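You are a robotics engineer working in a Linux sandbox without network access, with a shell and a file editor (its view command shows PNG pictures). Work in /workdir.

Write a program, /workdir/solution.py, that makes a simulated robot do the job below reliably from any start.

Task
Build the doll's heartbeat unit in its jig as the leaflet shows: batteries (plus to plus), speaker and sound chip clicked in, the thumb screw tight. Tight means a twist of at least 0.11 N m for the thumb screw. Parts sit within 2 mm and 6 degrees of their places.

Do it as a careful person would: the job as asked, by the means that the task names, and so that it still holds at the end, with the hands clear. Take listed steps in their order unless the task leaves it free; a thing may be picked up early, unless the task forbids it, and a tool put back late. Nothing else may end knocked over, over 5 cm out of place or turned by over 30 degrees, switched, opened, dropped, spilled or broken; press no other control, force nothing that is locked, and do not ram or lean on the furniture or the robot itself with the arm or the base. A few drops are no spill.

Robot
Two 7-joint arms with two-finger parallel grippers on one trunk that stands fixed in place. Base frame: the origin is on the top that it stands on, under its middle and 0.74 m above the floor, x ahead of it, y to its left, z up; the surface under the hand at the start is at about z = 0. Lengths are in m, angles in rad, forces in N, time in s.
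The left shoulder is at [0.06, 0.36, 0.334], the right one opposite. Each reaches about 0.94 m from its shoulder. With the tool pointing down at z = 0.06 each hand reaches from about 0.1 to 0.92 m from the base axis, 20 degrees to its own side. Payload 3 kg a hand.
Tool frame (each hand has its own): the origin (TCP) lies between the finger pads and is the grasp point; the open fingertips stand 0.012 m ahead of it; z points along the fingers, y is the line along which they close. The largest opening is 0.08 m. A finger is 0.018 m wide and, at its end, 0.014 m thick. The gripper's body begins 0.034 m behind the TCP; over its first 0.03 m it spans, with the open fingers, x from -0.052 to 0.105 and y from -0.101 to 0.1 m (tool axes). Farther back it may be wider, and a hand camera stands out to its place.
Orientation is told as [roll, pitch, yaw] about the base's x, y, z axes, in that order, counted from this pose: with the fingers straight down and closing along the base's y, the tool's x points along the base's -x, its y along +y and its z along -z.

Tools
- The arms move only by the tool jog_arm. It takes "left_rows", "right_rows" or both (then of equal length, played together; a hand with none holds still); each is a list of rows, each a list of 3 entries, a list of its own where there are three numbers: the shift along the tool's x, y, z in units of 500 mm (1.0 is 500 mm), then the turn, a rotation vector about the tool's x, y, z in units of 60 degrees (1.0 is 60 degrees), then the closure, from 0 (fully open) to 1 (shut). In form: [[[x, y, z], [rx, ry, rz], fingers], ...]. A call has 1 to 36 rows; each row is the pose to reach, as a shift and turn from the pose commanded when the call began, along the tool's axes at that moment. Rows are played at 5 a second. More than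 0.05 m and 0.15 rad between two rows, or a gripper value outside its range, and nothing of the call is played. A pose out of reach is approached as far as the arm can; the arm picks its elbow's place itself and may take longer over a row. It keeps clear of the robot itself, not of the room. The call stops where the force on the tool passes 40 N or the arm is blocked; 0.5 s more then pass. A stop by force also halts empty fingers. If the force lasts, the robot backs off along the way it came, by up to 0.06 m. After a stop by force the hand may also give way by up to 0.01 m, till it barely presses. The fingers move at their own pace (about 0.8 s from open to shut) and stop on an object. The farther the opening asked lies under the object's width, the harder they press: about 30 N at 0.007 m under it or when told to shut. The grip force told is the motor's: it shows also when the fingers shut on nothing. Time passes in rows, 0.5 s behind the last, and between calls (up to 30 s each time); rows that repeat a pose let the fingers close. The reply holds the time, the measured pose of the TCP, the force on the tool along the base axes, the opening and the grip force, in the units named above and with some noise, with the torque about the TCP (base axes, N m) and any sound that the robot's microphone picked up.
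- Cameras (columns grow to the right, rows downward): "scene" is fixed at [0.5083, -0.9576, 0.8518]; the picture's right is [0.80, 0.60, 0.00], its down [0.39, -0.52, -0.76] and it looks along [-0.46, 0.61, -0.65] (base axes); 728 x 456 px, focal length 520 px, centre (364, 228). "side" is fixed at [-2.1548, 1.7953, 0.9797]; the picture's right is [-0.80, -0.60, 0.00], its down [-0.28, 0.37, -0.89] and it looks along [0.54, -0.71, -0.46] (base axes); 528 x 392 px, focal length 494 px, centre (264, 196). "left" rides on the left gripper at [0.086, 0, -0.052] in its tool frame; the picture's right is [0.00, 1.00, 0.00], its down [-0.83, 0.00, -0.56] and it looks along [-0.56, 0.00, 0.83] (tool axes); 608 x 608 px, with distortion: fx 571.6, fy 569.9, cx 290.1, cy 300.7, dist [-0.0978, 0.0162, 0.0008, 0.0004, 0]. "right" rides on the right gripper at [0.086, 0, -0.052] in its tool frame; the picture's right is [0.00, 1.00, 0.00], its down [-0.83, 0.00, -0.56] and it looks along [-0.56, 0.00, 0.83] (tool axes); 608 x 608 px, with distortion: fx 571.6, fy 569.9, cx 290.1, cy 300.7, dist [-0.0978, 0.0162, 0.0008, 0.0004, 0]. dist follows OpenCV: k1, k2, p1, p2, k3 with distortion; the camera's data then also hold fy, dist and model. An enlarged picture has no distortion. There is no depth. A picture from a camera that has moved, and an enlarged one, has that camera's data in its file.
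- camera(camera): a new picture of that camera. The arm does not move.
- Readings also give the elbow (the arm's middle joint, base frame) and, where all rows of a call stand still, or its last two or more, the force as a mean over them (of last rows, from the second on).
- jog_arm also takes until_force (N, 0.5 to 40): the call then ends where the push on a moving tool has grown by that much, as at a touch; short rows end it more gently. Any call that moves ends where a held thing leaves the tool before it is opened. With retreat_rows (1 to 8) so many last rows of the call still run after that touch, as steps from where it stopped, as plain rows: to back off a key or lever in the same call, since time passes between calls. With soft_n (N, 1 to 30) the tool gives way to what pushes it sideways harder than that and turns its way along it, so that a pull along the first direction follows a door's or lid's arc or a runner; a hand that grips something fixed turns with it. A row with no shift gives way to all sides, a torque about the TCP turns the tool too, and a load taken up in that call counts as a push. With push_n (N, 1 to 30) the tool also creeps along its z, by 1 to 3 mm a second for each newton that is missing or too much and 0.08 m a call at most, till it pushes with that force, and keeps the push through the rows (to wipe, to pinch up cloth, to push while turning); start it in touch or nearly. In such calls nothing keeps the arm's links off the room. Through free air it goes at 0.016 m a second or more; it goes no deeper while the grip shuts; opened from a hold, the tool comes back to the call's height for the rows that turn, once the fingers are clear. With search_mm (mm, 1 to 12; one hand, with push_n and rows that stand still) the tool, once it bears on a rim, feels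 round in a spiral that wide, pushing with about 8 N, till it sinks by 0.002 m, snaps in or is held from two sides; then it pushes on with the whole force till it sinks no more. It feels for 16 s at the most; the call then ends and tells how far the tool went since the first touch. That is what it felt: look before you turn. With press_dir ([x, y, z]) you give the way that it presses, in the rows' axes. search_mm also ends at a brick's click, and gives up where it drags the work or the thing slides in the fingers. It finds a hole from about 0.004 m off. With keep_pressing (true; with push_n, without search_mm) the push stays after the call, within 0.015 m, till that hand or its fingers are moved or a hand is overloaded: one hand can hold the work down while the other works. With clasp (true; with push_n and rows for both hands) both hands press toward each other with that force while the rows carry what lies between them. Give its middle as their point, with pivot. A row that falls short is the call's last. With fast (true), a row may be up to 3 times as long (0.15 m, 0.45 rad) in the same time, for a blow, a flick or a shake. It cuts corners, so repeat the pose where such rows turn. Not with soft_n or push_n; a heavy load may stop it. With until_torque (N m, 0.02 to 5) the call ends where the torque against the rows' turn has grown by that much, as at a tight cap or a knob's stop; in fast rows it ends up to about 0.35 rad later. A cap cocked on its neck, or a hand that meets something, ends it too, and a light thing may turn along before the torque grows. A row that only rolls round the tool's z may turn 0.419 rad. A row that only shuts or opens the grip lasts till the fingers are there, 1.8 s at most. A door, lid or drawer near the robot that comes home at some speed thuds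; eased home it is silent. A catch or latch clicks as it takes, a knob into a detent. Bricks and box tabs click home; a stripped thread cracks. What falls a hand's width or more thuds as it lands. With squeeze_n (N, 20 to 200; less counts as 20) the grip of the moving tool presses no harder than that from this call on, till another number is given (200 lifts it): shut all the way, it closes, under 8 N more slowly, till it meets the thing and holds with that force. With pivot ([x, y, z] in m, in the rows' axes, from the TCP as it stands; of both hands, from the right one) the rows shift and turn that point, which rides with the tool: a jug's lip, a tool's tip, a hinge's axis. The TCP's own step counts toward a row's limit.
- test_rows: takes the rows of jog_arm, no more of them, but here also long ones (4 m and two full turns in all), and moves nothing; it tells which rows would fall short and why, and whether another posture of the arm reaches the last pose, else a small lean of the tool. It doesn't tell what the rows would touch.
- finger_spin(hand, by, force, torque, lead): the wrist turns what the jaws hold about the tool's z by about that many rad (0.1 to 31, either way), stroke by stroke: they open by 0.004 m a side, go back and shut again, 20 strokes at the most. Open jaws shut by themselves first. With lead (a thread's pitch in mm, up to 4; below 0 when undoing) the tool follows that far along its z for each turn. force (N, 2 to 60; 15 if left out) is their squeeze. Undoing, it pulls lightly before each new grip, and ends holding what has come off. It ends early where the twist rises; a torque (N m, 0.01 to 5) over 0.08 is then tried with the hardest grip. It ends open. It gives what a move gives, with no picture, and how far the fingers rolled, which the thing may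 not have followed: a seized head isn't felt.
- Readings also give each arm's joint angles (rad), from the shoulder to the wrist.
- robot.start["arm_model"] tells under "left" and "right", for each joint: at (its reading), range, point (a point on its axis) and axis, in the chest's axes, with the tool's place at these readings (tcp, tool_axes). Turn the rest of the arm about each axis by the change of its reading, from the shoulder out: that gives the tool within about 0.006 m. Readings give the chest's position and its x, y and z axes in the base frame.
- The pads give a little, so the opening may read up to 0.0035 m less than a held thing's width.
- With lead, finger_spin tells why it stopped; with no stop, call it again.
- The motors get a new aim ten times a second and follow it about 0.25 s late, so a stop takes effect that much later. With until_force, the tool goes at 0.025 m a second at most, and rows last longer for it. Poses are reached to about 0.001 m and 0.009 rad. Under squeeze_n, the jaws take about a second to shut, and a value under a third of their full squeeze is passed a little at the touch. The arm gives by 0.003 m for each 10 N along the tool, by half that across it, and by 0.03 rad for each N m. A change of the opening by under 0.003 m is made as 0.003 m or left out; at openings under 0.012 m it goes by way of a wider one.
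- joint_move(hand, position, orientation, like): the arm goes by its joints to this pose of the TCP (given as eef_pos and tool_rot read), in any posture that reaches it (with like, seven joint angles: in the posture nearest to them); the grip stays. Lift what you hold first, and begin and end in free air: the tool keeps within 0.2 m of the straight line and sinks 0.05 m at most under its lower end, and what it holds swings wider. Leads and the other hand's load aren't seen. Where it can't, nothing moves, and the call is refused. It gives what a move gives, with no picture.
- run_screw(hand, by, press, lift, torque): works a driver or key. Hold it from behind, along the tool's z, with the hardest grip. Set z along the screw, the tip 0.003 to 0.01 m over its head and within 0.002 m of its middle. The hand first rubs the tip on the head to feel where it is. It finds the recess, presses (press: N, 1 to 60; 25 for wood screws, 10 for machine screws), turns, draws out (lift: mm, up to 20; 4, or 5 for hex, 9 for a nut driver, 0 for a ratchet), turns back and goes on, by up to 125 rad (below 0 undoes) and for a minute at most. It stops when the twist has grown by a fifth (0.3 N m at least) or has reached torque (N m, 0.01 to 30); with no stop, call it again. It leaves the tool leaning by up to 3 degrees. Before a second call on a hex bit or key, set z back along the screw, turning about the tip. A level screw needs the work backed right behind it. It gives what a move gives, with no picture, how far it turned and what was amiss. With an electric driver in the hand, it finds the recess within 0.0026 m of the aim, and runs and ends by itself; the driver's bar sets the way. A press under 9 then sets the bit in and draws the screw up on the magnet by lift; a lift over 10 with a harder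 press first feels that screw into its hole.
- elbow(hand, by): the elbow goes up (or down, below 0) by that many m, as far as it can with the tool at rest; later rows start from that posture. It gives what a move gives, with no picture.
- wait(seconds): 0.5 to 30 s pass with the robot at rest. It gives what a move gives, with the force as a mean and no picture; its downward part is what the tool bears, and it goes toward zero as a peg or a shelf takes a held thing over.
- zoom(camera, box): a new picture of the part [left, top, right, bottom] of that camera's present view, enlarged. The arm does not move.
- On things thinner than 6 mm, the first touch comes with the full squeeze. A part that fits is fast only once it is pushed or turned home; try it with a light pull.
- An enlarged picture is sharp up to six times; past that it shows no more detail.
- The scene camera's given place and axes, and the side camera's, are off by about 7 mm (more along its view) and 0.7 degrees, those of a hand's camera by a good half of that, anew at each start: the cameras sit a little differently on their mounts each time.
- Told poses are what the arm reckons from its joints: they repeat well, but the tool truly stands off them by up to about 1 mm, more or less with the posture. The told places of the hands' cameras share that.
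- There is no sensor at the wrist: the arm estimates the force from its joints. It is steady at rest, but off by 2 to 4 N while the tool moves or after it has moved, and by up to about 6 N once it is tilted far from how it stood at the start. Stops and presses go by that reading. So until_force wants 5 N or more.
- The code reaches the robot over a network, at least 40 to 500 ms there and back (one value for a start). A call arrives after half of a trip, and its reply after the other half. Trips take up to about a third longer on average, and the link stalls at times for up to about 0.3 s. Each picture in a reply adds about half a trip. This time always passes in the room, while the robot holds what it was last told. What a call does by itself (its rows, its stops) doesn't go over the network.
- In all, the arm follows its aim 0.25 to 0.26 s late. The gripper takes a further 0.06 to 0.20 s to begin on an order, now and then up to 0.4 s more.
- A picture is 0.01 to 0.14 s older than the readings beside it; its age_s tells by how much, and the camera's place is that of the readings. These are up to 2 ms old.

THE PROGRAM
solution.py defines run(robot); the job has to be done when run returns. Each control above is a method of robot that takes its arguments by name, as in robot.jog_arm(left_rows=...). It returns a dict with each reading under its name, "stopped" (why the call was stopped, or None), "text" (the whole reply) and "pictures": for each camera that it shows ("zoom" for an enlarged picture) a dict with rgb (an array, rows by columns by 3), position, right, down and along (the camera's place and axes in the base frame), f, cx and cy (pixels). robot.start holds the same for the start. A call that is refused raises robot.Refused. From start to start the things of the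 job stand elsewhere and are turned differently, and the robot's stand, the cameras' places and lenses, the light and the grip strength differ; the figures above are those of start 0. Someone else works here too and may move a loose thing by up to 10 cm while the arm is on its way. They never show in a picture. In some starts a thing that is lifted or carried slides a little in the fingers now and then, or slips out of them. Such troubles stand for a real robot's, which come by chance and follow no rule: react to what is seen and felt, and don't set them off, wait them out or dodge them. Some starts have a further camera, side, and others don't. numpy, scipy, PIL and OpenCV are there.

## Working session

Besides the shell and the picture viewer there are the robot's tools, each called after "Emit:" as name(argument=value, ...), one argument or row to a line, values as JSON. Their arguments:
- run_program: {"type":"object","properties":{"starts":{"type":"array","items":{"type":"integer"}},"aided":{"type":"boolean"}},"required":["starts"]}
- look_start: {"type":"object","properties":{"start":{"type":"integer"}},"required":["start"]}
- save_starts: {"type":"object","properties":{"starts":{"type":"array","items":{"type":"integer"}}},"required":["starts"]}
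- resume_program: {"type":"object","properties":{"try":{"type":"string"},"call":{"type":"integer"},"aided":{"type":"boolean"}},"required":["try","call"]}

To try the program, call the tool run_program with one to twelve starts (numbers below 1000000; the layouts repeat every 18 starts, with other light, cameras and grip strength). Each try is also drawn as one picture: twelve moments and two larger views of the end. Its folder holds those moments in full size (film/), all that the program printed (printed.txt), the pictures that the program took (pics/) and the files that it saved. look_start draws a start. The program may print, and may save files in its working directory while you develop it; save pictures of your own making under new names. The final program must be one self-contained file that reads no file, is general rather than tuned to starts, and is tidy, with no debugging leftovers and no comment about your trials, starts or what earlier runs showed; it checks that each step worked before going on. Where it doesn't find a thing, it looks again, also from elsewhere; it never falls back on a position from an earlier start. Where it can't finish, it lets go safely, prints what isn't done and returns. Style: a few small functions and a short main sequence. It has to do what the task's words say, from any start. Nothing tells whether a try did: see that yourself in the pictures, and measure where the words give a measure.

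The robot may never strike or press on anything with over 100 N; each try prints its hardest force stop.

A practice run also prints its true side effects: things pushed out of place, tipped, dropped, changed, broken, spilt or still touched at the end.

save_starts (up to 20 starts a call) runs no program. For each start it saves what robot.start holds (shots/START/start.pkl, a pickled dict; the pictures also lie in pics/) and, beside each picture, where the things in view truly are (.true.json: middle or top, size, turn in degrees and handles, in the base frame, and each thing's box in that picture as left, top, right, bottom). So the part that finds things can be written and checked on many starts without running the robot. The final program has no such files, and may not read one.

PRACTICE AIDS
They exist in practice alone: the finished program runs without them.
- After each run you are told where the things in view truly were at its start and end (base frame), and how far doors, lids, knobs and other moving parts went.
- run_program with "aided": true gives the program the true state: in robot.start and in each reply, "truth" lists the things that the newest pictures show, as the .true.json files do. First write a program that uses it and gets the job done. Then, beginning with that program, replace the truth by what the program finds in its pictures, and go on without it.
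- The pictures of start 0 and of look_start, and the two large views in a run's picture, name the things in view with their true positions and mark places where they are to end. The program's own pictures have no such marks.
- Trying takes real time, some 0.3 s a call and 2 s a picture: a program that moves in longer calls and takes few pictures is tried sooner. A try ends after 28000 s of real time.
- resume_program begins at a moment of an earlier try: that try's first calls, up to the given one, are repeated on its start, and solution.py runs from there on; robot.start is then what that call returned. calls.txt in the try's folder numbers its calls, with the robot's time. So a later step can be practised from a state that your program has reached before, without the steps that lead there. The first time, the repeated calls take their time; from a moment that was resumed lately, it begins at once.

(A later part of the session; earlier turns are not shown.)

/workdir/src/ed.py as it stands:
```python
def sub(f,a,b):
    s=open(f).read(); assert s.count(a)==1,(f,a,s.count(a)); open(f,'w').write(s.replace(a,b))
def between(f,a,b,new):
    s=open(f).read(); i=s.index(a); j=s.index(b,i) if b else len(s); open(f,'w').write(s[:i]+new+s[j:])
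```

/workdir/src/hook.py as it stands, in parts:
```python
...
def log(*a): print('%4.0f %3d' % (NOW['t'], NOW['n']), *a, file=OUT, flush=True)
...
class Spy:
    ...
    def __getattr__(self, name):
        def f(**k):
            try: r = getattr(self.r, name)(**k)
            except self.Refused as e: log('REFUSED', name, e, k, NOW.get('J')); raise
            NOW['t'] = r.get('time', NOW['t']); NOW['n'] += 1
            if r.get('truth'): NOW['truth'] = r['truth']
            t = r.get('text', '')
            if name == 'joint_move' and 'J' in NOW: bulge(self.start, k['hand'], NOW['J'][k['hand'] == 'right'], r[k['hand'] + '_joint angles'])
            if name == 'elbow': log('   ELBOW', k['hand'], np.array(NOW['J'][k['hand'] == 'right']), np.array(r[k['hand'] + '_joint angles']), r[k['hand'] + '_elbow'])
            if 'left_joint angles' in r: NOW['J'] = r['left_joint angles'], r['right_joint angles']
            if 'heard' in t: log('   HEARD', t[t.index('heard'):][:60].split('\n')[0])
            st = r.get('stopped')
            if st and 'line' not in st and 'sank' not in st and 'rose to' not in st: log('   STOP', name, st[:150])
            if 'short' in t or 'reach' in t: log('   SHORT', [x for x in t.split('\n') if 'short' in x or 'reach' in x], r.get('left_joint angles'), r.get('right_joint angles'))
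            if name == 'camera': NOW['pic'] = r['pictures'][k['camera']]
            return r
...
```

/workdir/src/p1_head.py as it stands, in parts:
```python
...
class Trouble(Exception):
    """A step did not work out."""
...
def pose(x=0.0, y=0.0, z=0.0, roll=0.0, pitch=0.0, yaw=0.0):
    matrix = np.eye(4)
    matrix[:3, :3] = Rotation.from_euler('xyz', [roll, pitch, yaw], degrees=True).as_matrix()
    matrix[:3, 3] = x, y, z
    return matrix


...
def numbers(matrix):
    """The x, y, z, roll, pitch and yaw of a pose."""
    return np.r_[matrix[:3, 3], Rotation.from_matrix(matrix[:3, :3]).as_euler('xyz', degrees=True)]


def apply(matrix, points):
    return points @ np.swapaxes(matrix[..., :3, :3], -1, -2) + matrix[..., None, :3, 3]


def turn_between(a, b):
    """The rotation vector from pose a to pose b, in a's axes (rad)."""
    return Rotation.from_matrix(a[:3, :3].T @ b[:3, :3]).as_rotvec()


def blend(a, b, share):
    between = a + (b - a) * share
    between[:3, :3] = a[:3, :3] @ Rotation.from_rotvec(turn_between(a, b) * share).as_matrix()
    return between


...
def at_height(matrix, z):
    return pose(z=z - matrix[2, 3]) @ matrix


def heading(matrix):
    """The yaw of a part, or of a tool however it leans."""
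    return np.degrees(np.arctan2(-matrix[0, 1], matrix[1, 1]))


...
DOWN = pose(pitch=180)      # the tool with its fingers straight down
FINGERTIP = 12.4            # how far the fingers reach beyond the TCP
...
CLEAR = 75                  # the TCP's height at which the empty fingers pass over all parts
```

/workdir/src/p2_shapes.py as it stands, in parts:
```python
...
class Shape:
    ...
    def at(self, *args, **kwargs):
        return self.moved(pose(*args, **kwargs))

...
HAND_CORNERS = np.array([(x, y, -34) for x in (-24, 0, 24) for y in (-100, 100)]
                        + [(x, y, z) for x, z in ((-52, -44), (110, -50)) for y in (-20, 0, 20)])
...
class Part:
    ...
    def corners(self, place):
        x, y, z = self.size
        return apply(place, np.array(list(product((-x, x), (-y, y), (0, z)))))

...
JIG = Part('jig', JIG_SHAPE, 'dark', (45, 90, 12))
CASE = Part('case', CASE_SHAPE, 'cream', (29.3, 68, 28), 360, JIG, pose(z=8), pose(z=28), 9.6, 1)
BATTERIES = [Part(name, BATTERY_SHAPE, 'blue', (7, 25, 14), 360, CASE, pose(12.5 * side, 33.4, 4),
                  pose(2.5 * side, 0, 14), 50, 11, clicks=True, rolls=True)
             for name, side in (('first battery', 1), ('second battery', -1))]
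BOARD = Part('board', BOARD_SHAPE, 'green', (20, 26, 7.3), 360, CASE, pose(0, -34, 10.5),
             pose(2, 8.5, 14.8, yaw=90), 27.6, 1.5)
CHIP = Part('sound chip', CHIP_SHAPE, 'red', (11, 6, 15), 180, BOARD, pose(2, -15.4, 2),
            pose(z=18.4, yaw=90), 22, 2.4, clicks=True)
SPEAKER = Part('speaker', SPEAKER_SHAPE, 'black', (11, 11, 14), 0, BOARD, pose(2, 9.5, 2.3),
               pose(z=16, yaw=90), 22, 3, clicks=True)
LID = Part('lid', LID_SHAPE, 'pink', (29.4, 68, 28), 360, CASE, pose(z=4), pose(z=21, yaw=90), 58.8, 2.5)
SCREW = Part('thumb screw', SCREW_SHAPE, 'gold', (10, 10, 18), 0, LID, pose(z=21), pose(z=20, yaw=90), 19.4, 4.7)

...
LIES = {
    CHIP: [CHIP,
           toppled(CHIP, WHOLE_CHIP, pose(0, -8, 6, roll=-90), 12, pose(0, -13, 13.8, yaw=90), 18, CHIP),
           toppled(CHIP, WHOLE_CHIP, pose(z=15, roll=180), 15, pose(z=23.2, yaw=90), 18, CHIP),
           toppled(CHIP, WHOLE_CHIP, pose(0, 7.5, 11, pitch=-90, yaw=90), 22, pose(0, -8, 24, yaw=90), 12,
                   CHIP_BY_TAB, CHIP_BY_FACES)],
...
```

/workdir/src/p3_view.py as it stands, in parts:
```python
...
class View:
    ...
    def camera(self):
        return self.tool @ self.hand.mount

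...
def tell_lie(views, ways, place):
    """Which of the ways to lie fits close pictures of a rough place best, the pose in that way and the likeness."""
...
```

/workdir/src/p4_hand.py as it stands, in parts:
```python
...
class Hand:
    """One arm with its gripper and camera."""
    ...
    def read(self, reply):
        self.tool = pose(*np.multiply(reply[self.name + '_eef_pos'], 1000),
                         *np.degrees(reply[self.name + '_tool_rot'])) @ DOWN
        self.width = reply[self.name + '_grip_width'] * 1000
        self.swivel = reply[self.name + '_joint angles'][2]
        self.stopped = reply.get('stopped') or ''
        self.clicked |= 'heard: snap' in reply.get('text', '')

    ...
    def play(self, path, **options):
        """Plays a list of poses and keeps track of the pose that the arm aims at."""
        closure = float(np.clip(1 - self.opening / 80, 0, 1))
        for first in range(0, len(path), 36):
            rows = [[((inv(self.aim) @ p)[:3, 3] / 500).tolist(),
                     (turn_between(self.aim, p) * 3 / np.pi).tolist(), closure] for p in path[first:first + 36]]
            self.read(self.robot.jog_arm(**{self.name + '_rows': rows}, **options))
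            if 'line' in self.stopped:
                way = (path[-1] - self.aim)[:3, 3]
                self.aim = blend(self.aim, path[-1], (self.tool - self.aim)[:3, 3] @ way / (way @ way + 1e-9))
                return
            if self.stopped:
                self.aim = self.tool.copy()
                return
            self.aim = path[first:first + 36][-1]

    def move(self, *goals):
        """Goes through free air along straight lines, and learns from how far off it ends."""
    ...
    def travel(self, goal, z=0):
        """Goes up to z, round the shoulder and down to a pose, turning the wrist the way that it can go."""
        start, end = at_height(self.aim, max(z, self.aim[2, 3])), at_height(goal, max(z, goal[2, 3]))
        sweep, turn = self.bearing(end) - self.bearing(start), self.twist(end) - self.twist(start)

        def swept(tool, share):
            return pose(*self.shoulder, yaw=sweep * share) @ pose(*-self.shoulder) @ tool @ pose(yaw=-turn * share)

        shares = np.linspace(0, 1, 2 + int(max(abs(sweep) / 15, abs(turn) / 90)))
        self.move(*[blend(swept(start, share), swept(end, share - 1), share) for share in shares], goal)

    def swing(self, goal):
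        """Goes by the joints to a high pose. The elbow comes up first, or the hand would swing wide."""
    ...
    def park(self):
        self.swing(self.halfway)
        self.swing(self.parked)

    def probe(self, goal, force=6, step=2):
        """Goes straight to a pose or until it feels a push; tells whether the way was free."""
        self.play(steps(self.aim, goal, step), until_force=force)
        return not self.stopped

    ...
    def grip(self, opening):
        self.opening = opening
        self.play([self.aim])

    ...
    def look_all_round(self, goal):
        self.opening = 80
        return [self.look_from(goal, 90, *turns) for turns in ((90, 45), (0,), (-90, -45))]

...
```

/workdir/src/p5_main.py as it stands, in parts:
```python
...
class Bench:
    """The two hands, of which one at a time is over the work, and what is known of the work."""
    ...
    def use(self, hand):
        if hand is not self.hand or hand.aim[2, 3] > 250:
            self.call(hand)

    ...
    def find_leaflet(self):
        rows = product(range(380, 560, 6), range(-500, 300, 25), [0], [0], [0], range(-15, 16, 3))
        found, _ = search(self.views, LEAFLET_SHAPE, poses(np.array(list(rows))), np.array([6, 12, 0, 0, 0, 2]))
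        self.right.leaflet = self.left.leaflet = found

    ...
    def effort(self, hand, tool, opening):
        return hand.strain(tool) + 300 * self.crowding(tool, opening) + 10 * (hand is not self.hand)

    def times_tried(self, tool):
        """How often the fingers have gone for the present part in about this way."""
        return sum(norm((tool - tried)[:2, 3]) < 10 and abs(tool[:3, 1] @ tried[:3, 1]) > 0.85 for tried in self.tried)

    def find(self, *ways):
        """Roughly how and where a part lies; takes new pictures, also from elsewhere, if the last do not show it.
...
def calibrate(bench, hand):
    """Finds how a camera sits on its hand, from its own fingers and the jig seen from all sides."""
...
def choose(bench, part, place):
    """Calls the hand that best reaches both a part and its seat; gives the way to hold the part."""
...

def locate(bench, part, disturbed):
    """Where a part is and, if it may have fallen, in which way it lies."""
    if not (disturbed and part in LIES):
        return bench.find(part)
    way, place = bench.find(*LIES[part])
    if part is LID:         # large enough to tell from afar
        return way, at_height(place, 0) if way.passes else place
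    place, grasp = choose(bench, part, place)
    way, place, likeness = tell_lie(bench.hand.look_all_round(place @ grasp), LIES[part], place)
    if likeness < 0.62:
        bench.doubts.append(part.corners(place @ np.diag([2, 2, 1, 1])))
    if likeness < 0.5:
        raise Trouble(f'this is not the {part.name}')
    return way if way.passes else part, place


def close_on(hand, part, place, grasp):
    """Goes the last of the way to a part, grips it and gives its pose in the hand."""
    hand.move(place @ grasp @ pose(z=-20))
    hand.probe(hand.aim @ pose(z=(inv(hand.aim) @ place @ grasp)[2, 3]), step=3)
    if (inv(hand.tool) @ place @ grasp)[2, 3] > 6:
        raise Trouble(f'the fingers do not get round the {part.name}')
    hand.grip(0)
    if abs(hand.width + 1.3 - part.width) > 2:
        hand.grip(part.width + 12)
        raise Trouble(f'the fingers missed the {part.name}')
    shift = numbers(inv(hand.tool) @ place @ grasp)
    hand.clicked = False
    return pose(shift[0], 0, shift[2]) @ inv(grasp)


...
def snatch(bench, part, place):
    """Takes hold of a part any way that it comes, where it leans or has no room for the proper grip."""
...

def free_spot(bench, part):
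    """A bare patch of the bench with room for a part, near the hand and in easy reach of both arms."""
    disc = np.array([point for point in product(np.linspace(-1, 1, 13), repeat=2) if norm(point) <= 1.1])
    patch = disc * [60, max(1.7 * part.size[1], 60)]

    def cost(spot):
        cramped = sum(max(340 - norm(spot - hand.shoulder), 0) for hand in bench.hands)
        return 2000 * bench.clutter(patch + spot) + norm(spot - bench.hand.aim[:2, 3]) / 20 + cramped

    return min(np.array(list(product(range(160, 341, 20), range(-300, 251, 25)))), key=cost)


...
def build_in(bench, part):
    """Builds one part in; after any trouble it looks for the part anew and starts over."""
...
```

View /tmp/b.png

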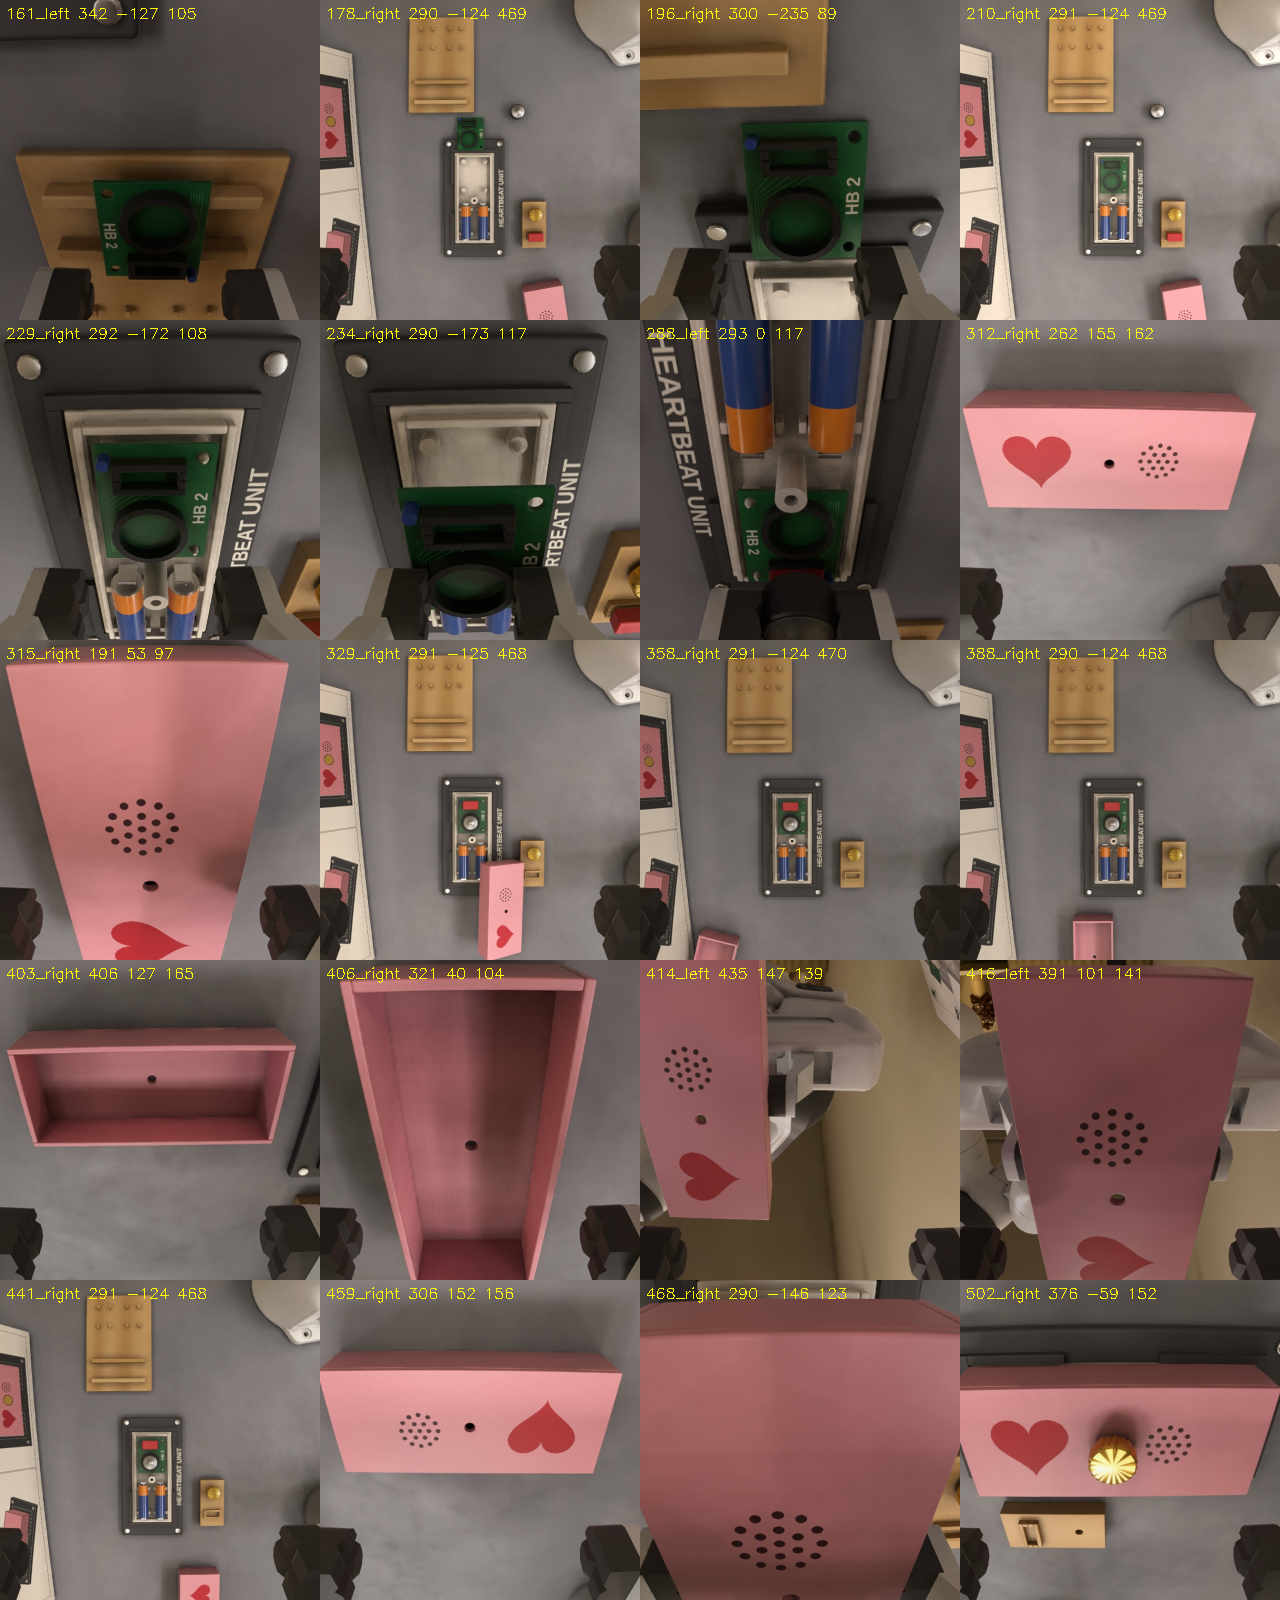

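View /tmp/a.png

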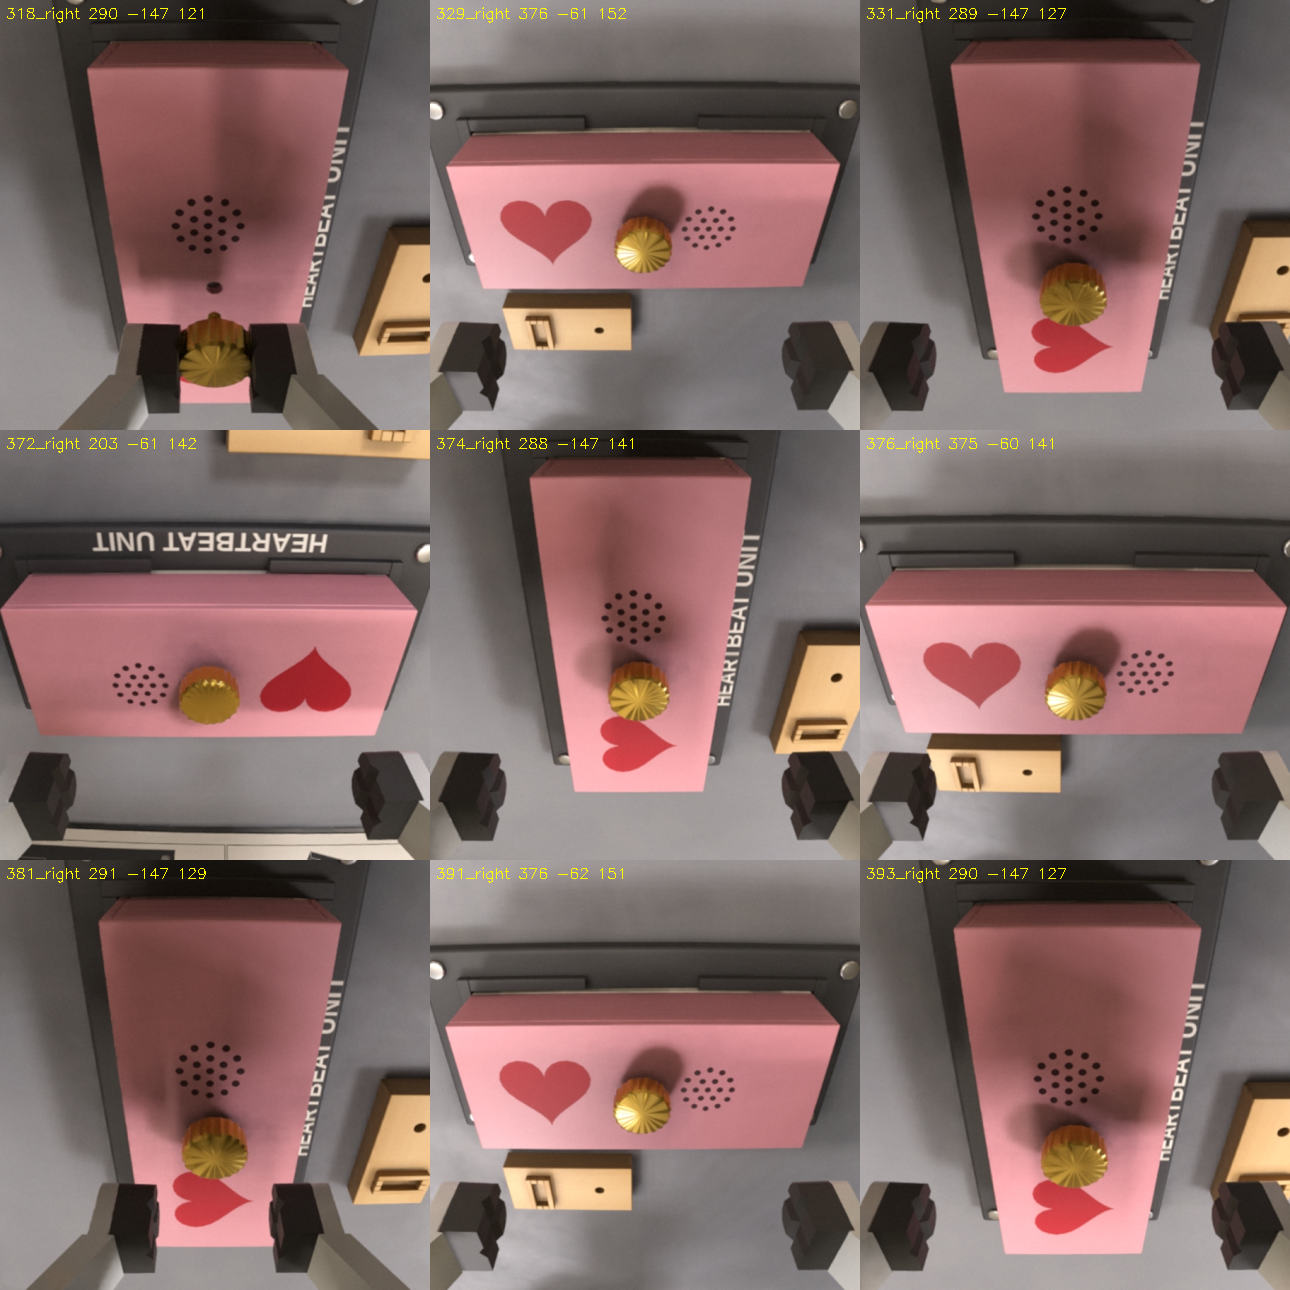

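```bash
cd /workdir && cp -r src/p*.py $(mkdir -p src/old4; echo src/old4)
cat > src/reachtest.py <<'E'


def run(robot):
    np.set_printoptions(precision=1, suppress=True, linewidth=250)
    out = open('out.txt', 'w')
    robot.start = robot.camera(camera='left')
    h = Hand(robot, 'left')
    def test(*goals):
        rows = [[((inv(h.aim) @ p)[:3, 3] / 500).tolist(), (turn_between(h.aim, p) * 3 / np.pi).tolist(), 0] for p in goals]
        return robot.test_rows(left_rows=rows)
    print(numbers(h.aim @ DOWN), robot.start['right_joint angles'], robot.start['left_joint angles'], file=out)
    first = True
    for lean in 0, 20, 35:
        for yaw in range(-180, 30, 15):
            away = np.degrees(np.arctan2(-224 + 360, 131 - 60))
            tool = pose(131, -224, 16) @ pose(yaw=away) @ pose(pitch=lean) @ pose(yaw=yaw - away) @ DOWN
            r = test(at_height(tool, 200), at_height(tool, 90), at_height(tool, 50), tool)
            if first: print({k: v for k, v in r.items()}, file=out); first = False
            print(lean, yaw, '%.0f' % norm(apply(tool, HAND_CORNERS)[:, :2] - [60, -360], axis=1).min(), r['text'][:420].replace('\n', ' | '), file=out, flush=True)
E
src/build reachtest.py
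```

```text
1120 ../solution.py
```

Emit:
resume_program(
  try="041_start207",
  call=238,
)

```text
start 207: the program crashed; ended at 507 s after 1 calls; force stops 0; side effects: none; picture: runs/042_start207/film.png
truly, at the start (base frame, m): heartbeat case middle [0.477, -0.01, 0.014], turned -65.0 degrees; circuit board middle [0.395, -0.372, 0.018], turned -89.0 degrees; heartbeat lid middle [0.143, -0.114, 0.014], turned -128.0 degrees; battery middle [0.368, -0.455, 0.013], turned -90.0 degrees; battery middle [0.412, -0.455, 0.013], turned -90.0 degrees; leaflet middle [0.569, -0.333, 0.133], turned -89.0 degrees; hollow doll leg middle [0.359, 0.162, 0.016], turned -90.0 degrees; hollow doll head middle [0.36, 0.245, 0.031], turned -90.0 degrees
truly, at the end (base frame, m): heartbeat case middle [0.34, -0.21, 0.022], turned -90.0 degrees; circuit board middle [0.339, -0.245, 0.022], turned -90.0 degrees; heartbeat lid middle [0.143, -0.114, 0.014], turned -128.0 degrees; battery middle [0.327, -0.177, 0.019], turned -90.0 degrees; battery middle [0.352, -0.177, 0.019], turned -90.0 degrees; speaker middle [0.131, -0.224, 0.007], turned -64.0 degrees; sound chip middle [0.341, -0.26, 0.028], turned -90.0 degrees; thumb screw middle [0.25, -0.187, 0.015], turned -90.0 degrees; hollow doll leg middle [0.359, 0.162, 0.016], turned -90.0 degrees; leaflet middle [0.569, -0.333, 0.133], turned -89.0 degrees
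Traceback (most recent call last):
  File "solution.py", line 1108, in run
    h = Hand(robot, 'left')
  File "solution.py", line 558, in __init__
    self.read(robot.start)
    ~~~~~~~~~^^^^^^^^^^^^^
  File "solution.py", line 563, in read
    self.tool = pose(*np.multiply(reply[self.name + '_eef_pos'], 1000),
                                  ~~~~~^^^^^^^^^^^^^^^^^^^^^^^^
KeyError: 'left_eef_pos'
```

```bash
cd /workdir && sed -i "s/robot.start = robot.camera(camera='left')/robot.start = {**robot.start, 'pictures': robot.camera(camera='left')['pictures']}/" src/reachtest.py && src/build reachtest.py
```

```text
1120 ../solution.py
```

Emit:
resume_program(
  try="041_start207",
  call=238,
)

```text
start 207: the program ran to its end; ended at 511 s after 43 calls; force stops 0; side effects: none; picture: runs/043_start207/film.png
truly, at the start (base frame, m): heartbeat case middle [0.477, -0.01, 0.014], turned -65.0 degrees; circuit board middle [0.395, -0.372, 0.018], turned -89.0 degrees; heartbeat lid middle [0.143, -0.114, 0.014], turned -128.0 degrees; battery middle [0.368, -0.455, 0.013], turned -90.0 degrees; battery middle [0.412, -0.455, 0.013], turned -90.0 degrees; leaflet middle [0.569, -0.333, 0.133], turned -89.0 degrees; hollow doll leg middle [0.359, 0.162, 0.016], turned -90.0 degrees; hollow doll head middle [0.36, 0.245, 0.031], turned -90.0 degrees
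truly, at the end (base frame, m): heartbeat case middle [0.34, -0.21, 0.022], turned -90.0 degrees; circuit board middle [0.339, -0.245, 0.022], turned -90.0 degrees; heartbeat lid middle [0.143, -0.114, 0.014], turned -128.0 degrees; battery middle [0.327, -0.177, 0.019], turned -90.0 degrees; battery middle [0.352, -0.177, 0.019], turned -90.0 degrees; speaker middle [0.131, -0.224, 0.007], turned -64.0 degrees; sound chip middle [0.341, -0.26, 0.028], turned -90.0 degrees; thumb screw middle [0.25, -0.187, 0.015], turned -90.0 degrees; leaflet middle [0.569, -0.333, 0.133], turned -89.0 degrees
```

```bash
cd /workdir && head -3 runs/043_start207/out.txt | cut -c1-900; tail -n +3 runs/043_start207/out.txt | cut -c1-230
```

```text
[329.9 -79.9 370.5   0.2   0.3 -90.1] [-1.499, -0.169, -0.031, 2.162, -0.003, 1.147, -0.829] [0.97, -0.12, 0.049, 2.107, 0.0, 1.157, -0.553]
{'stopped': None, 'text': 'left hand would fall short: row 1, 2, 3, 4 (row 1: the arm would meet the other arm; short by 0.06 m and 0.314 rad; no clear posture reaches the last pose from here)', 'left hand would fall short': 'row 1, 2, 3, 4 (row 1: the arm would meet the other arm; short by 0.06 m and 0.314 rad; no clear posture reaches the last pose from here)', 'pictures': {}}
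0 -180 59 left hand would fall short: row 1, 2, 3, 4 (row 1: the arm would meet the other arm; short by 0.06 m and 0.314 rad; no clear posture reaches the last pose from here)
0 -180 59 left hand would fall short: row 1, 2, 3, 4 (row 1: the arm would meet the other arm; short by 0.06 m and 0.314 rad; no clear posture reaches the last pose from here)
0 -165 81 left hand would fall short: row 1, 2, 3, 4 (row 1: the arm would meet the other arm; short by 0.05 m and 0.209 rad; no clear posture reaches the last pose from here; it does with the tool turned by [-0.454, 0.262, 0.0] r
0 -150 99 left hand would fall short: row 1, 2, 3, 4 (row 1: the arm would meet the other arm; short by 0.036 m and 0.122 rad; no clear posture reaches the last pose from here; it does with the tool turned by [-0.244, 0.07, 0.0] r
0 -135 98 left hand would fall short: row 1, 2, 3, 4 (row 1: the arm would meet the other arm; short by 0.017 m and 0.052 rad; no clear posture reaches the last pose from here; it does with the tool turned by [-0.262, 0.0, 0.0] ra
0 -120 101 left hand would fall short: row 2, 3, 4 (row 2: the arm would meet the robot's body; short by 0.017 m and 0.0 rad; no clear posture reaches the last pose from here; it does with the tool turned by [-0.244, -0.07, 0.0] r
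0 -105 99 left hand would fall short: row 2, 3, 4 (row 2: the arm would meet the robot's body; short by 0.017 m and 0.0 rad; no clear posture reaches the last pose from here; it does with the tool turned by [-0.227, -0.14, 0.0] ra
0 -90 98 left hand would fall short: row 2, 3, 4 (row 2: the arm would meet the robot's body; short by 0.017 m and 0.0 rad; no clear posture reaches the last pose from here; it does with the tool turned by [0.0, 0.262, 0.0] rad ab
0 -75 89 left hand would fall short: row 2, 3, 4 (row 2: the arm would meet the robot's body; short by 0.027 m and 0.0 rad; no clear posture reaches the last pose from here; it does with the tool turned by [-0.244, -0.07, 0.0] rad
0 -60 65 left hand would fall short: row 2, 3, 4 (row 2: the arm would meet the other arm; short by 0.087 m and 0.0 rad; no clear posture reaches the last pose from here)
0 -45 51 left hand would fall short: row 1, 2, 3, 4 (row 1: the arm would meet the other arm; short by 0.02 m and 0.052 rad; no clear posture reaches the last pose from here)
0 -30 54 left hand would fall short: row 1, 2, 3, 4 (row 1: the arm would meet the other arm; short by 0.052 m and 0.192 rad; no clear posture reaches the last pose from here)
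0 -15 51 left hand would fall short: row 1, 2, 3, 4 (row 1: the arm would meet the other arm; short by 0.072 m and 0.314 rad; no clear posture reaches the last pose from here)
0 0 59 left hand would fall short: row 1, 2, 3, 4 (row 1: the arm would meet the other arm; short by 0.084 m and 0.436 rad; no clear posture reaches the last pose from here)
0 15 81 left hand would fall short: row 1, 2, 3, 4 (row 1: the arm would meet the other arm; short by 0.088 m and 0.541 rad; no clear posture reaches the last pose from here; it does with the tool turned by [-0.454, 0.262, 0.0] ra
20 -180 76 left hand would fall short: row 2, 3, 4 (row 2: the arm would meet the robot's body; short by 0.006 m and 0.0 rad; no clear posture reaches the last pose from here; it does with the tool turned by [-0.524, 0.017, 0.087]
20 -165 95 left hand would fall short: row 3, 4 (row 3: the arm would meet the robot's body; short by 0.039 m and 0.0 rad; no clear posture reaches the last pose from here; it does with the tool turned by [-0.244, -0.052, 0.07] ra
20 -150 118 every row is in reach
20 -135 116 every row is in reach
20 -120 120 every row is in reach
20 -105 117 every row is in reach
20 -90 117 every row is in reach
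20 -75 102 every row is in reach
20 -60 81 left hand would fall short: row 2, 3, 4 (row 2: the arm would meet the robot's body; short by 0.005 m and 0.0 rad; no clear posture reaches the last pose from here; it does with the tool turned by [-0.14, 0.227, -0.052] 
20 -45 69 left hand would fall short: row 2, 3, 4 (row 2: the arm would meet the robot's body; short by 0.006 m and 0.0 rad; no clear posture reaches the last pose from here; it does with the tool turned by [-0.384, 0.367, -0.052]
20 -30 71 left hand would fall short: row 2, 3, 4 (row 2: the arm would meet the robot's body; short by 0.008 m and 0.0 rad; no clear posture reaches the last pose from here; it does with the tool turned by [-0.454, 0.262, 0.0] ra
20 -15 68 left hand would fall short: row 1, 2, 3, 4 (row 1: the arm would meet the other arm; short by 0.024 m and 0.105 rad; no clear posture reaches the last pose from here; it does with the tool turned by [-0.506, 0.14, 0.035]
20 0 76 left hand would fall short: row 1, 2, 3, 4 (row 1: the arm would meet the other arm; short by 0.036 m and 0.192 rad; no clear posture reaches the last pose from here; it does with the tool turned by [-0.524, 0.017, 0.087] 
20 15 95 left hand would fall short: row 3, 4 (row 3: the arm would meet the robot's body; short by 0.036 m and 0.0 rad; no clear posture reaches the last pose from here; it does with the tool turned by [-0.244, -0.052, 0.07] rad 
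35 -180 95 left hand would fall short: row 3, 4 (row 3: the arm would meet the robot's body; short by 0.019 m and 0.0 rad; no clear posture reaches the last pose from here; it does with the tool turned by [-0.157, -0.14, 0.14] rad
35 -165 111 every row is in reach
35 -150 133 every row is in reach
35 -135 133 every row is in reach
35 -120 136 every row is in reach
35 -105 134 every row is in reach
35 -90 133 every row is in reach
35 -75 118 every row is in reach
35 -60 99 every row is in reach
35 -45 89 left hand would fall short: row 3, 4 (row 3: the arm would meet the robot's body; short by 0.024 m and 0.0 rad; no clear posture reaches the last pose from here; it does with the tool turned by [-0.192, 0.175, -0.052] ra
35 -30 91 left hand would fall short: row 3, 4 (row 3: the arm would meet the robot's body; short by 0.025 m and 0.0 rad; no clear posture reaches the last pose from here; it does with the tool turned by [-0.227, 0.122, 0.0] rad a
35 -15 89 left hand would fall short: row 3, 4 (row 3: the arm would meet the robot's body; short by 0.025 m and 0.0 rad; no clear posture reaches the last pose from here; it does with the tool turned by [-0.244, 0.07, 0.035] rad 
35 0 95 left hand would fall short: row 3, 4 (row 3: the arm would meet the robot's body; short by 0.017 m and 0.0 rad; no clear posture reaches the last pose from here; it does with the tool turned by [-0.244, 0.017, 0.07] rad ab
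35 15 111 every row is in reach
```

```bash
cd /workdir && for d in runs/03[4-9]_* runs/040_*; do [ -f $d/out.txt ] && awk '/ spin /{s=1} s&&/measure thumb/{print; s=0}' $d/out.txt | sed 's/.* d\[/[/; s/ (.*//' ; done | head -40; grep -l "screw is not home" runs/03*/out.txt runs/04*/out.txt; grep -n "def snatch" -B1 -A18 src/p5_main.py | head -5; grep -n "def travel\|def play" src/p4_hand.py
```

```text
[ 1. 1.4 1. 1.4 -0.7 -0. ] L 0.55 0.79
[-0.4 -0.1 0.9 -1. -0.4 -0. ] L 0.79 0.78
[ 0.1 0.2 0.8 -0.6 -0.7 -0. ] L 0.62 0.77
[ 0.2 -0.5 1.1 -1.2 -0.6 -0. ] L 0.62 0.80
[-0.8 1. 0.9 0.6 -1.1 -0. ] L 0.55 0.72
[-0.1 0.6 0.4 -0.7 -1.3 -0. ] L 0.62 0.76
[ 0.4 0.6 0.7 -0.6 -0.9 -0. ] L 0.52 0.75
[-0.3 1.4 1.2 1.8 -0.4 0. ] L 0.62 0.81
[-0. -0.9 0.5 -0.8 -0.1 -0. ] L 0.63 0.78
[-1.1 -0.7 0.4 -0.1 0.3 0. ] L 0.56 0.74
[ 0.5 -0. 0.5 -0.6 -0.6 0. ] L 0.61 0.78
[-0. -0.7 1. -0.9 -0.5 -0. ] L 0.57 0.77
[-0.6 -0.3 0.9 -1.1 -0.7 -0. ] L 0.61 0.77
[-0.1 -0.2 1.4 -0.9 -0.5 -0. ] L 0.63 0.71
[-0.3 0.2 0.7 -0.9 -1.2 -0. ] L 0.60 0.75
[ 1.1 0.1 0.8 -1. -0.8 0. ] L 0.58 0.74
[-0.2 -0.5 0.6 -0.7 -0.5 -0. ] L 0.59 0.80
[-0.2 -0.1 0.4 1. -1.6 0. ] L 0.59 0.85
[-0.1 -0.7 0.9 1.3 -0.4 -0. ] L 0.56 0.82
[-0.1 -1.5 0.6 -1.2 -1. 0. ] L 0.63 0.83
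[-0.6 0.8 0.7 -0.3 -0.6 0. ] L 0.64 0.75
[ 0.6 -0.2 0.8 0.2 0.4 -0. ] L 0.58 0.76
[ 0.1 -0.3 0.7 -0.8 0.3 -0. ] L 0.82 0.79
runs/031_start13/out.txt
198-
199:def snatch(bench, part, place):
200-    """Takes hold of a part any way that it comes, where it leans or has no room for the proper grip."""
201-    (x, y, _), centre, ways = part.size, part.corners(place).mean(0)[:2], []
202-    for hand, turn in product(bench.hands, range(0, 360, 10 if y < 20 else 90)):
54:    def play(self, path, **options):
83:    def travel(self, goal, z=0):
```

```bash
cd /workdir/src && python - <<'E'
from ed import *
sub('p2_shapes.py', "LID, pose(z=21), pose(z=20, yaw=90), 19.4, 4.7)", "LID, pose(z=21.7), pose(z=20, yaw=90), 19.4, 4)")
between('p4_hand.py', '    def play(self', "            if 'line' in self.stopped", '''    def rows(self, path):
        """A list of poses as the argument for jog_arm or test_rows."""
        closure = float(np.clip(1 - self.opening / 80, 0, 1))
        return {self.name + '_rows': [[((inv(self.aim) @ p)[:3, 3] / 500).tolist(),
                                       (turn_between(self.aim, p) * 3 / np.pi).tolist(), closure] for p in path]}

    def play(self, path, **options):
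        """Plays a list of poses and keeps track of the pose that the arm aims at."""
        for first in range(0, len(path), 36):
            self.read(self.robot.jog_arm(**self.rows(path[first:first + 36]), **options))
''')
sub('p4_hand.py', '''    def travel(self, goal, z=0):
        """Goes up to z, round the shoulder and down to a pose, turning the wrist the way that it can go."""
''', '''    def route(self, goal, z):
        """The way up to z, round the shoulder and down to a pose, with the wrist turning the way that it can go."""
''')
sub('p4_hand.py', '''        self.move(*[blend(swept(start, share), swept(end, share - 1), share) for share in shares], goal)
''', '''        return [blend(swept(start, share), swept(end, share - 1), share) for share in shares] + [goal]

    def travel(self, goal, z=0):
        self.move(*self.route(goal, z))

    def reaches(self, goal):
        """Asks, without moving, whether the arm can come down to a pose."""
        return 'fall short' not in self.robot.test_rows(**self.rows(self.route(goal, CLEAR)))['text']
''')
between('p5_main.py', 'def locate(', 'def close_on(', '''def look_closer(bench, part, way, place):
    """Tells from close by how a small part lies; where there is no room to look, takes hold of it to move it clear."""
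    turned, grasp = choose(bench, part, place)
    try:
        return tell_lie(bench.hand.look_all_round(turned @ grasp), LIES[part], place)
    except Trouble:
        snatch(bench, way, place)
        return way, place, 0


def locate(bench, part, disturbed):
    """Where a part is and, if it may have fallen, in which way it lies."""
    if not (disturbed and part in LIES):
        return bench.find(part)
    way, place = bench.find(*LIES[part])
    if part is LID:         # large enough to tell from afar
        return way, at_height(place, 0) if way.passes else place
    way, place, likeness = look_closer(bench, part, way, place)
    if likeness < 0.62:
        bench.doubts.append(part.corners(place @ np.diag([2, 2, 1, 1])))
    if likeness < 0.5:
        raise Trouble(f'the {part.name} is not made out')
    return way if way.passes else part, place


''')
between('p5_main.py', 'def snatch(', 'def free_spot(', '''def snatch(bench, part, place):
    """Takes hold of a part any way that it comes, where it leans or has no room for the proper grip."""
    (x, y, _), centre, ways = part.size, pose(*part.corners(place).mean(0)[:2], FINGERTIP + 1), []
    for hand, turn in product(bench.hands, range(0, 360, 10 if y < 20 else 90)):
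        width, length = (x, y) if turn % 180 else (y, x)
        for lean, share in product((0, 20, -20), (-1, -0.5, 0, 0.5, 1)):
            tool = centre @ pose(yaw=heading(place) + turn) @ pose(share * max(6, length - 22), pitch=lean) @ DOWN
            if width < 33:
                cost = bench.effort(hand, tool, 2 * width + 13) + 24 * abs(share) + 1.5 * abs(lean)
                ways.append((cost + 80 * bench.times_tried(tool), hand, tool, 2 * width + 13))
    ways = sorted(ways, key=lambda way: way[0])[:40]
    hand = ways[0][1]
    bench.use(hand)
    _, _, tool, hand.opening = next((way for way in ways if way[1] is hand and hand.reaches(way[2])), ways[0])
    bench.tried.append(tool)
    hand.travel(at_height(tool, CLEAR), CLEAR)
    hand.probe(tool, step=3)
    hand.grip(0)


''')
sub('hook.py', "if 'short' in t or 'reach' in t:", "if name == 'test_rows': log('   TEST', t[:90])\n            elif 'short' in t or 'reach' in t:")
E
sed -i 's/    hand.probe(tool, step=3)/    hand.lower(tool[2, 3], step=3)/' p5_main.py; ./build hook.py; cat drop.py
```

```text
1214 ../solution.py

# ---- dev: lets go of parts on purpose to practise the rescue
import random
RNG = random.Random()
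DROPS = dict.fromkeys(['case', 'first battery', 'second battery', 'board', 'sound chip', 'speaker', 'lid', 'thumb screw'], 1)
_put = put
def put(hand, part, held, seat):
    if DROPS.get(part.name, 0) > 0 and hand.aim[2, 3] < 60:
        DROPS[part.name] -= 1
        turned = min((held @ pose(yaw=turn) for turn in range(0, 360, part.symmetry or 180)), key=lambda t: round(hand.strain(seat @ inv(t)) / 10))
        over = at_height(seat, 50) @ inv(turned); share = RNG.uniform(0, 0.9)
        hand.travel(blend(at_height(hand.aim, over[2, 3]), over, share), over[2, 3])
        hand.move(hand.aim @ pose(pitch=RNG.uniform(-6, 6), roll=RNG.uniform(-2, 2)))
        hand.grip(hand.width + 6); log('DROPPED', part.name, '%.2f' % share, short(hand.aim))
        hand.move(pose(*hand.aim[:3, 3], yaw=heading(hand.aim)) @ DOWN)
        raise Trouble('dropped')
    return _put(hand, part, held, seat)
```

Emit:
run_program(
  starts=[207],
  aided=true,
)

```text
start 207: the program ran to its end; ended at 610 s after 238 calls; force stops 1, the hardest at 40 N; side effects: none; picture: runs/044_start207/film.png
truly, at the start (base frame, m): heartbeat case middle [0.477, -0.01, 0.014], turned -65.0 degrees; circuit board middle [0.395, -0.372, 0.018], turned -89.0 degrees; heartbeat lid middle [0.143, -0.114, 0.014], turned -128.0 degrees; battery middle [0.368, -0.455, 0.013], turned -90.0 degrees; battery middle [0.412, -0.455, 0.013], turned -90.0 degrees; leaflet middle [0.569, -0.333, 0.133], turned -89.0 degrees; hollow doll leg middle [0.359, 0.162, 0.016], turned -90.0 degrees; hollow doll head middle [0.36, 0.245, 0.031], turned -90.0 degrees
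truly, at the end (base frame, m): heartbeat case middle [0.34, -0.21, 0.022], turned -90.0 degrees; circuit board middle [0.341, -0.244, 0.022], turned -90.0 degrees; heartbeat lid middle [0.34, -0.21, 0.026], turned -90.0 degrees; battery middle [0.327, -0.176, 0.019], turned -89.0 degrees; battery middle [0.352, -0.176, 0.019], turned -90.0 degrees; thumb screw middle [0.34, -0.21, 0.042], turned -94.0 degrees; hollow doll leg middle [0.359, 0.162, 0.016], turned -90.0 degrees; leaflet middle [0.569, -0.333, 0.133], turned -89.0 degrees
```

```bash
cd /workdir && dev/s 044 260; grep -n -B6 -A6 "STOP" runs/044_start207/out.txt | cut -c1-220; grep "speaker" runs/044_start207/out.txt | cut -c1-200; tail -8 runs/044_start207/out.txt | cut -c1-200
```

```text
== 044_start207: done 8 feel 0  610 238 END cpu 47
  14   6    SHORT ['right hand out of reach, approached as far as the arm can: row 1'] [-1.503, -0.171, -0.028, 2.166, -0.003, 1.143, -0.829] [0.358, -0.562, 0.387, 2.48, 0.22, 1.203, -0.956]
  20  11    SHORT ['right hand out of reach, approached as far as the arm can: row 1'] [-1.503, -0.171, -0.028, 2.166, -0.003, 1.143, -0.829] [0.607, -0.284, 0.407, 2.243, -0.213, 1.669, -0.565]
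  24  14    SHORT ['right hand out of reach, approached as far as the arm can: row 1'] [-1.503, -0.171, -0.028, 2.166, -0.003, 1.143, -0.829] [1.796, 0.232, -0.677, 1.71, -0.117, 1.791, -0.475]
 248 115    STOP  row 19 (right hand): the force on the tool passed its limit at 40 N (the readings are from after the stop)
 302 140    SHORT ['right hand out of reach, approached as far as the arm can: row 1'] [-1.501, -0.168, -0.028, 2.161, -0.005, 1.15, -0.831] [2.836, 0.901, -2.26, 2.442, 0.656, 1.414, -1.347]
67- 226 105 probe -0.0 () at [ 365.6 -455.3 19.6 0.1 -0. -0.3]  e[0.2 0.2]
68- 228 106 close_on w 49.3 [0.4 0. 0.1 0. 0. 0. ]
69- 233 108 measure second battery [ 326.6 -177. 50.  0. -0. -0.2] d[-0.1 -0.1 2.5 -0.1 -0. 0.1] L 0.66 (327 -177 50-64 y0 t0) (353 -177 12-26 y-1 t0)
70- 233 108 check_hold slid -0.5 w 49.3
71- 239 110 probe 10.0 (6, 1.5) at [ 325.5 -176.4 34.4 0.1 -0. -0.2] touch e[-0.2  0.5]
72- 248 115    HEARD heard: snap
73: 248 115    STOP jog_arm stopped in row 19 (right hand): the force on the tool passed its limit at 40 N (the readings are from after the stop); the commanded pose is now the m
74- 248 115 probe 19.3 (12, 1) at [ 327.7 -177.6 38. -0.1 -0.1 -0.3] touch e[0. 0.]
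75- 249 116 build_in DONE second battery
76- 249 116 spot board 0.89 [ 395.1 -371.6   12.7]
77- 249 116 find board [ 395.1 -371.6 12.7 0.  0.  0.5] (395 -372 14-21 y1 t0)
78- 249 116 choose ---- board [ 395.1 -371.6 12.7 0.  0.  0.5] [ 2. 8.5 14.8 0. -0. 90. ]
79- 257 120 measure case [ 340.6 -210.8 8.1 0. -0. -0.3] d[ 1.1 -0.2 0.1 0.1 -0. -0.2] L 0.94 0.92 (340 -210 8-36 y0 t0)
 363 167 spot speaker 0.92 [ 211.  -229.9   -0. ]
 363 167 find speaker [ 211. -229.9 -0.  0.  0.  0. ] 
 363 167 choose ---- speaker [ 211. -229.9 -0.  0.  0. -15. ] [ 0. 0. 16. 0. -0. -90.]
 377 173 measure speaker [ 209.2 -232.4 -1.9 -0.  0.2 -15. ] d[-1.1 -2.9 -1.9 -0. 0.2 0. ] L 0.91 (211 -231 0-14 y23 t0)
 383 176 measure speaker [ 210. -232.1 0. -0.2 0.1 -15. ] d[ 0.6 0.5 1.9 -0.1 -0. 0. ] L 0.91 0.79 (211 -231 0-14 y23 t0)
 391 181 measure speaker [ 342. -235.4 50.2 -0.1 -0. -0.6] d[ 0.1 0.1 2.1 -0.2 0.1 0. ] L 0.80 (343 -235 50-64 y38 t0)
 410 190 build_in DONE speaker
 488 226 check_hold slid 0.1 w 18.4
 492 228 probe 4.0 (6, 1.5) at [ 339.4 -211. 56.1 0. -0.3 -90. ] touch e[-0.3  0.5]
 541 229 spin False (15, 0.15) [ 339.9 -209.8 54.8 0.2 -0. 129.2]
 587 230 spin True (15, 0.15) [ 339.4 -209.8 54.3 0. -0.5 138.2]
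 598 231 spin True (3, 0.18) [ 339.4 -209.9 54.1 0. -0.4 129.1]
 607 237 measure thumb screw [ 339.7 -209.9 33.6 1.3 -1.1 -0.1] d[ 0.1 1.3 -0.1 1.4 -1.1 -0. ] L 0.56 0.87 (340 -210 33-51 y-4 t0)
 607 237 build_in DONE thumb screw
 610 238 END cpu 47
```

```bash
cd /workdir/src && cat > from_speaker.py <<'E'


def bulge(*a): pass
def run(robot):
    robot = Spy(robot)
    try:
        robot.start = {**robot.start, 'pictures': {n: robot.camera(camera=n)['pictures'][n] for n in ('left', 'right')}}
        bench = Bench(robot)
        bench.left.park(); bench.right.swing(bench.right.halfway)
        bench.jig = at_height(bench.find(JIG)[1], 0)
        for hand in bench.hands: calibrate(bench, hand)
        bench.find_leaflet()
        bench.built = [CASE, *BATTERIES, BOARD, CHIP]
        for part in SPEAKER, LID, SCREW: build_in(bench, part)
    except Exception: log(traceback.format_exc())
    finally: log('END'); pickle.dump(DUMP, open('dump.pkl', 'wb'))
E
./build hook.py from_speaker.py
```

```text
1230 ../solution.py
```

Emit:
resume_program(
  try="041_start207",
  call=238,
  aided=true,
)

```text
start 207: the program ran to its end; ended at 1470 s after 416 calls; force stops 0; side effects: none; picture: runs/045_start207/film.png
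truly, at the start (base frame, m): heartbeat case middle [0.477, -0.01, 0.014], turned -65.0 degrees; circuit board middle [0.395, -0.372, 0.018], turned -89.0 degrees; heartbeat lid middle [0.143, -0.114, 0.014], turned -128.0 degrees; battery middle [0.368, -0.455, 0.013], turned -90.0 degrees; battery middle [0.412, -0.455, 0.013], turned -90.0 degrees; leaflet middle [0.569, -0.333, 0.133], turned -89.0 degrees; hollow doll leg middle [0.359, 0.162, 0.016], turned -90.0 degrees; hollow doll head middle [0.36, 0.245, 0.031], turned -90.0 degrees
truly, at the end (base frame, m): heartbeat case middle [0.34, -0.21, 0.022], turned -90.0 degrees; circuit board middle [0.339, -0.245, 0.022], turned -90.0 degrees; heartbeat lid middle [0.143, -0.114, 0.014], turned -128.0 degrees; battery middle [0.327, -0.177, 0.019], turned -90.0 degrees; battery middle [0.352, -0.177, 0.019], turned -90.0 degrees; sound chip middle [0.341, -0.26, 0.028], turned -90.0 degrees; thumb screw middle [0.25, -0.187, 0.015], turned -90.0 degrees; leaflet middle [0.569, -0.333, 0.133], turned -89.0 degrees; hollow doll leg middle [0.359, 0.162, 0.016], turned -90.0 degrees
```

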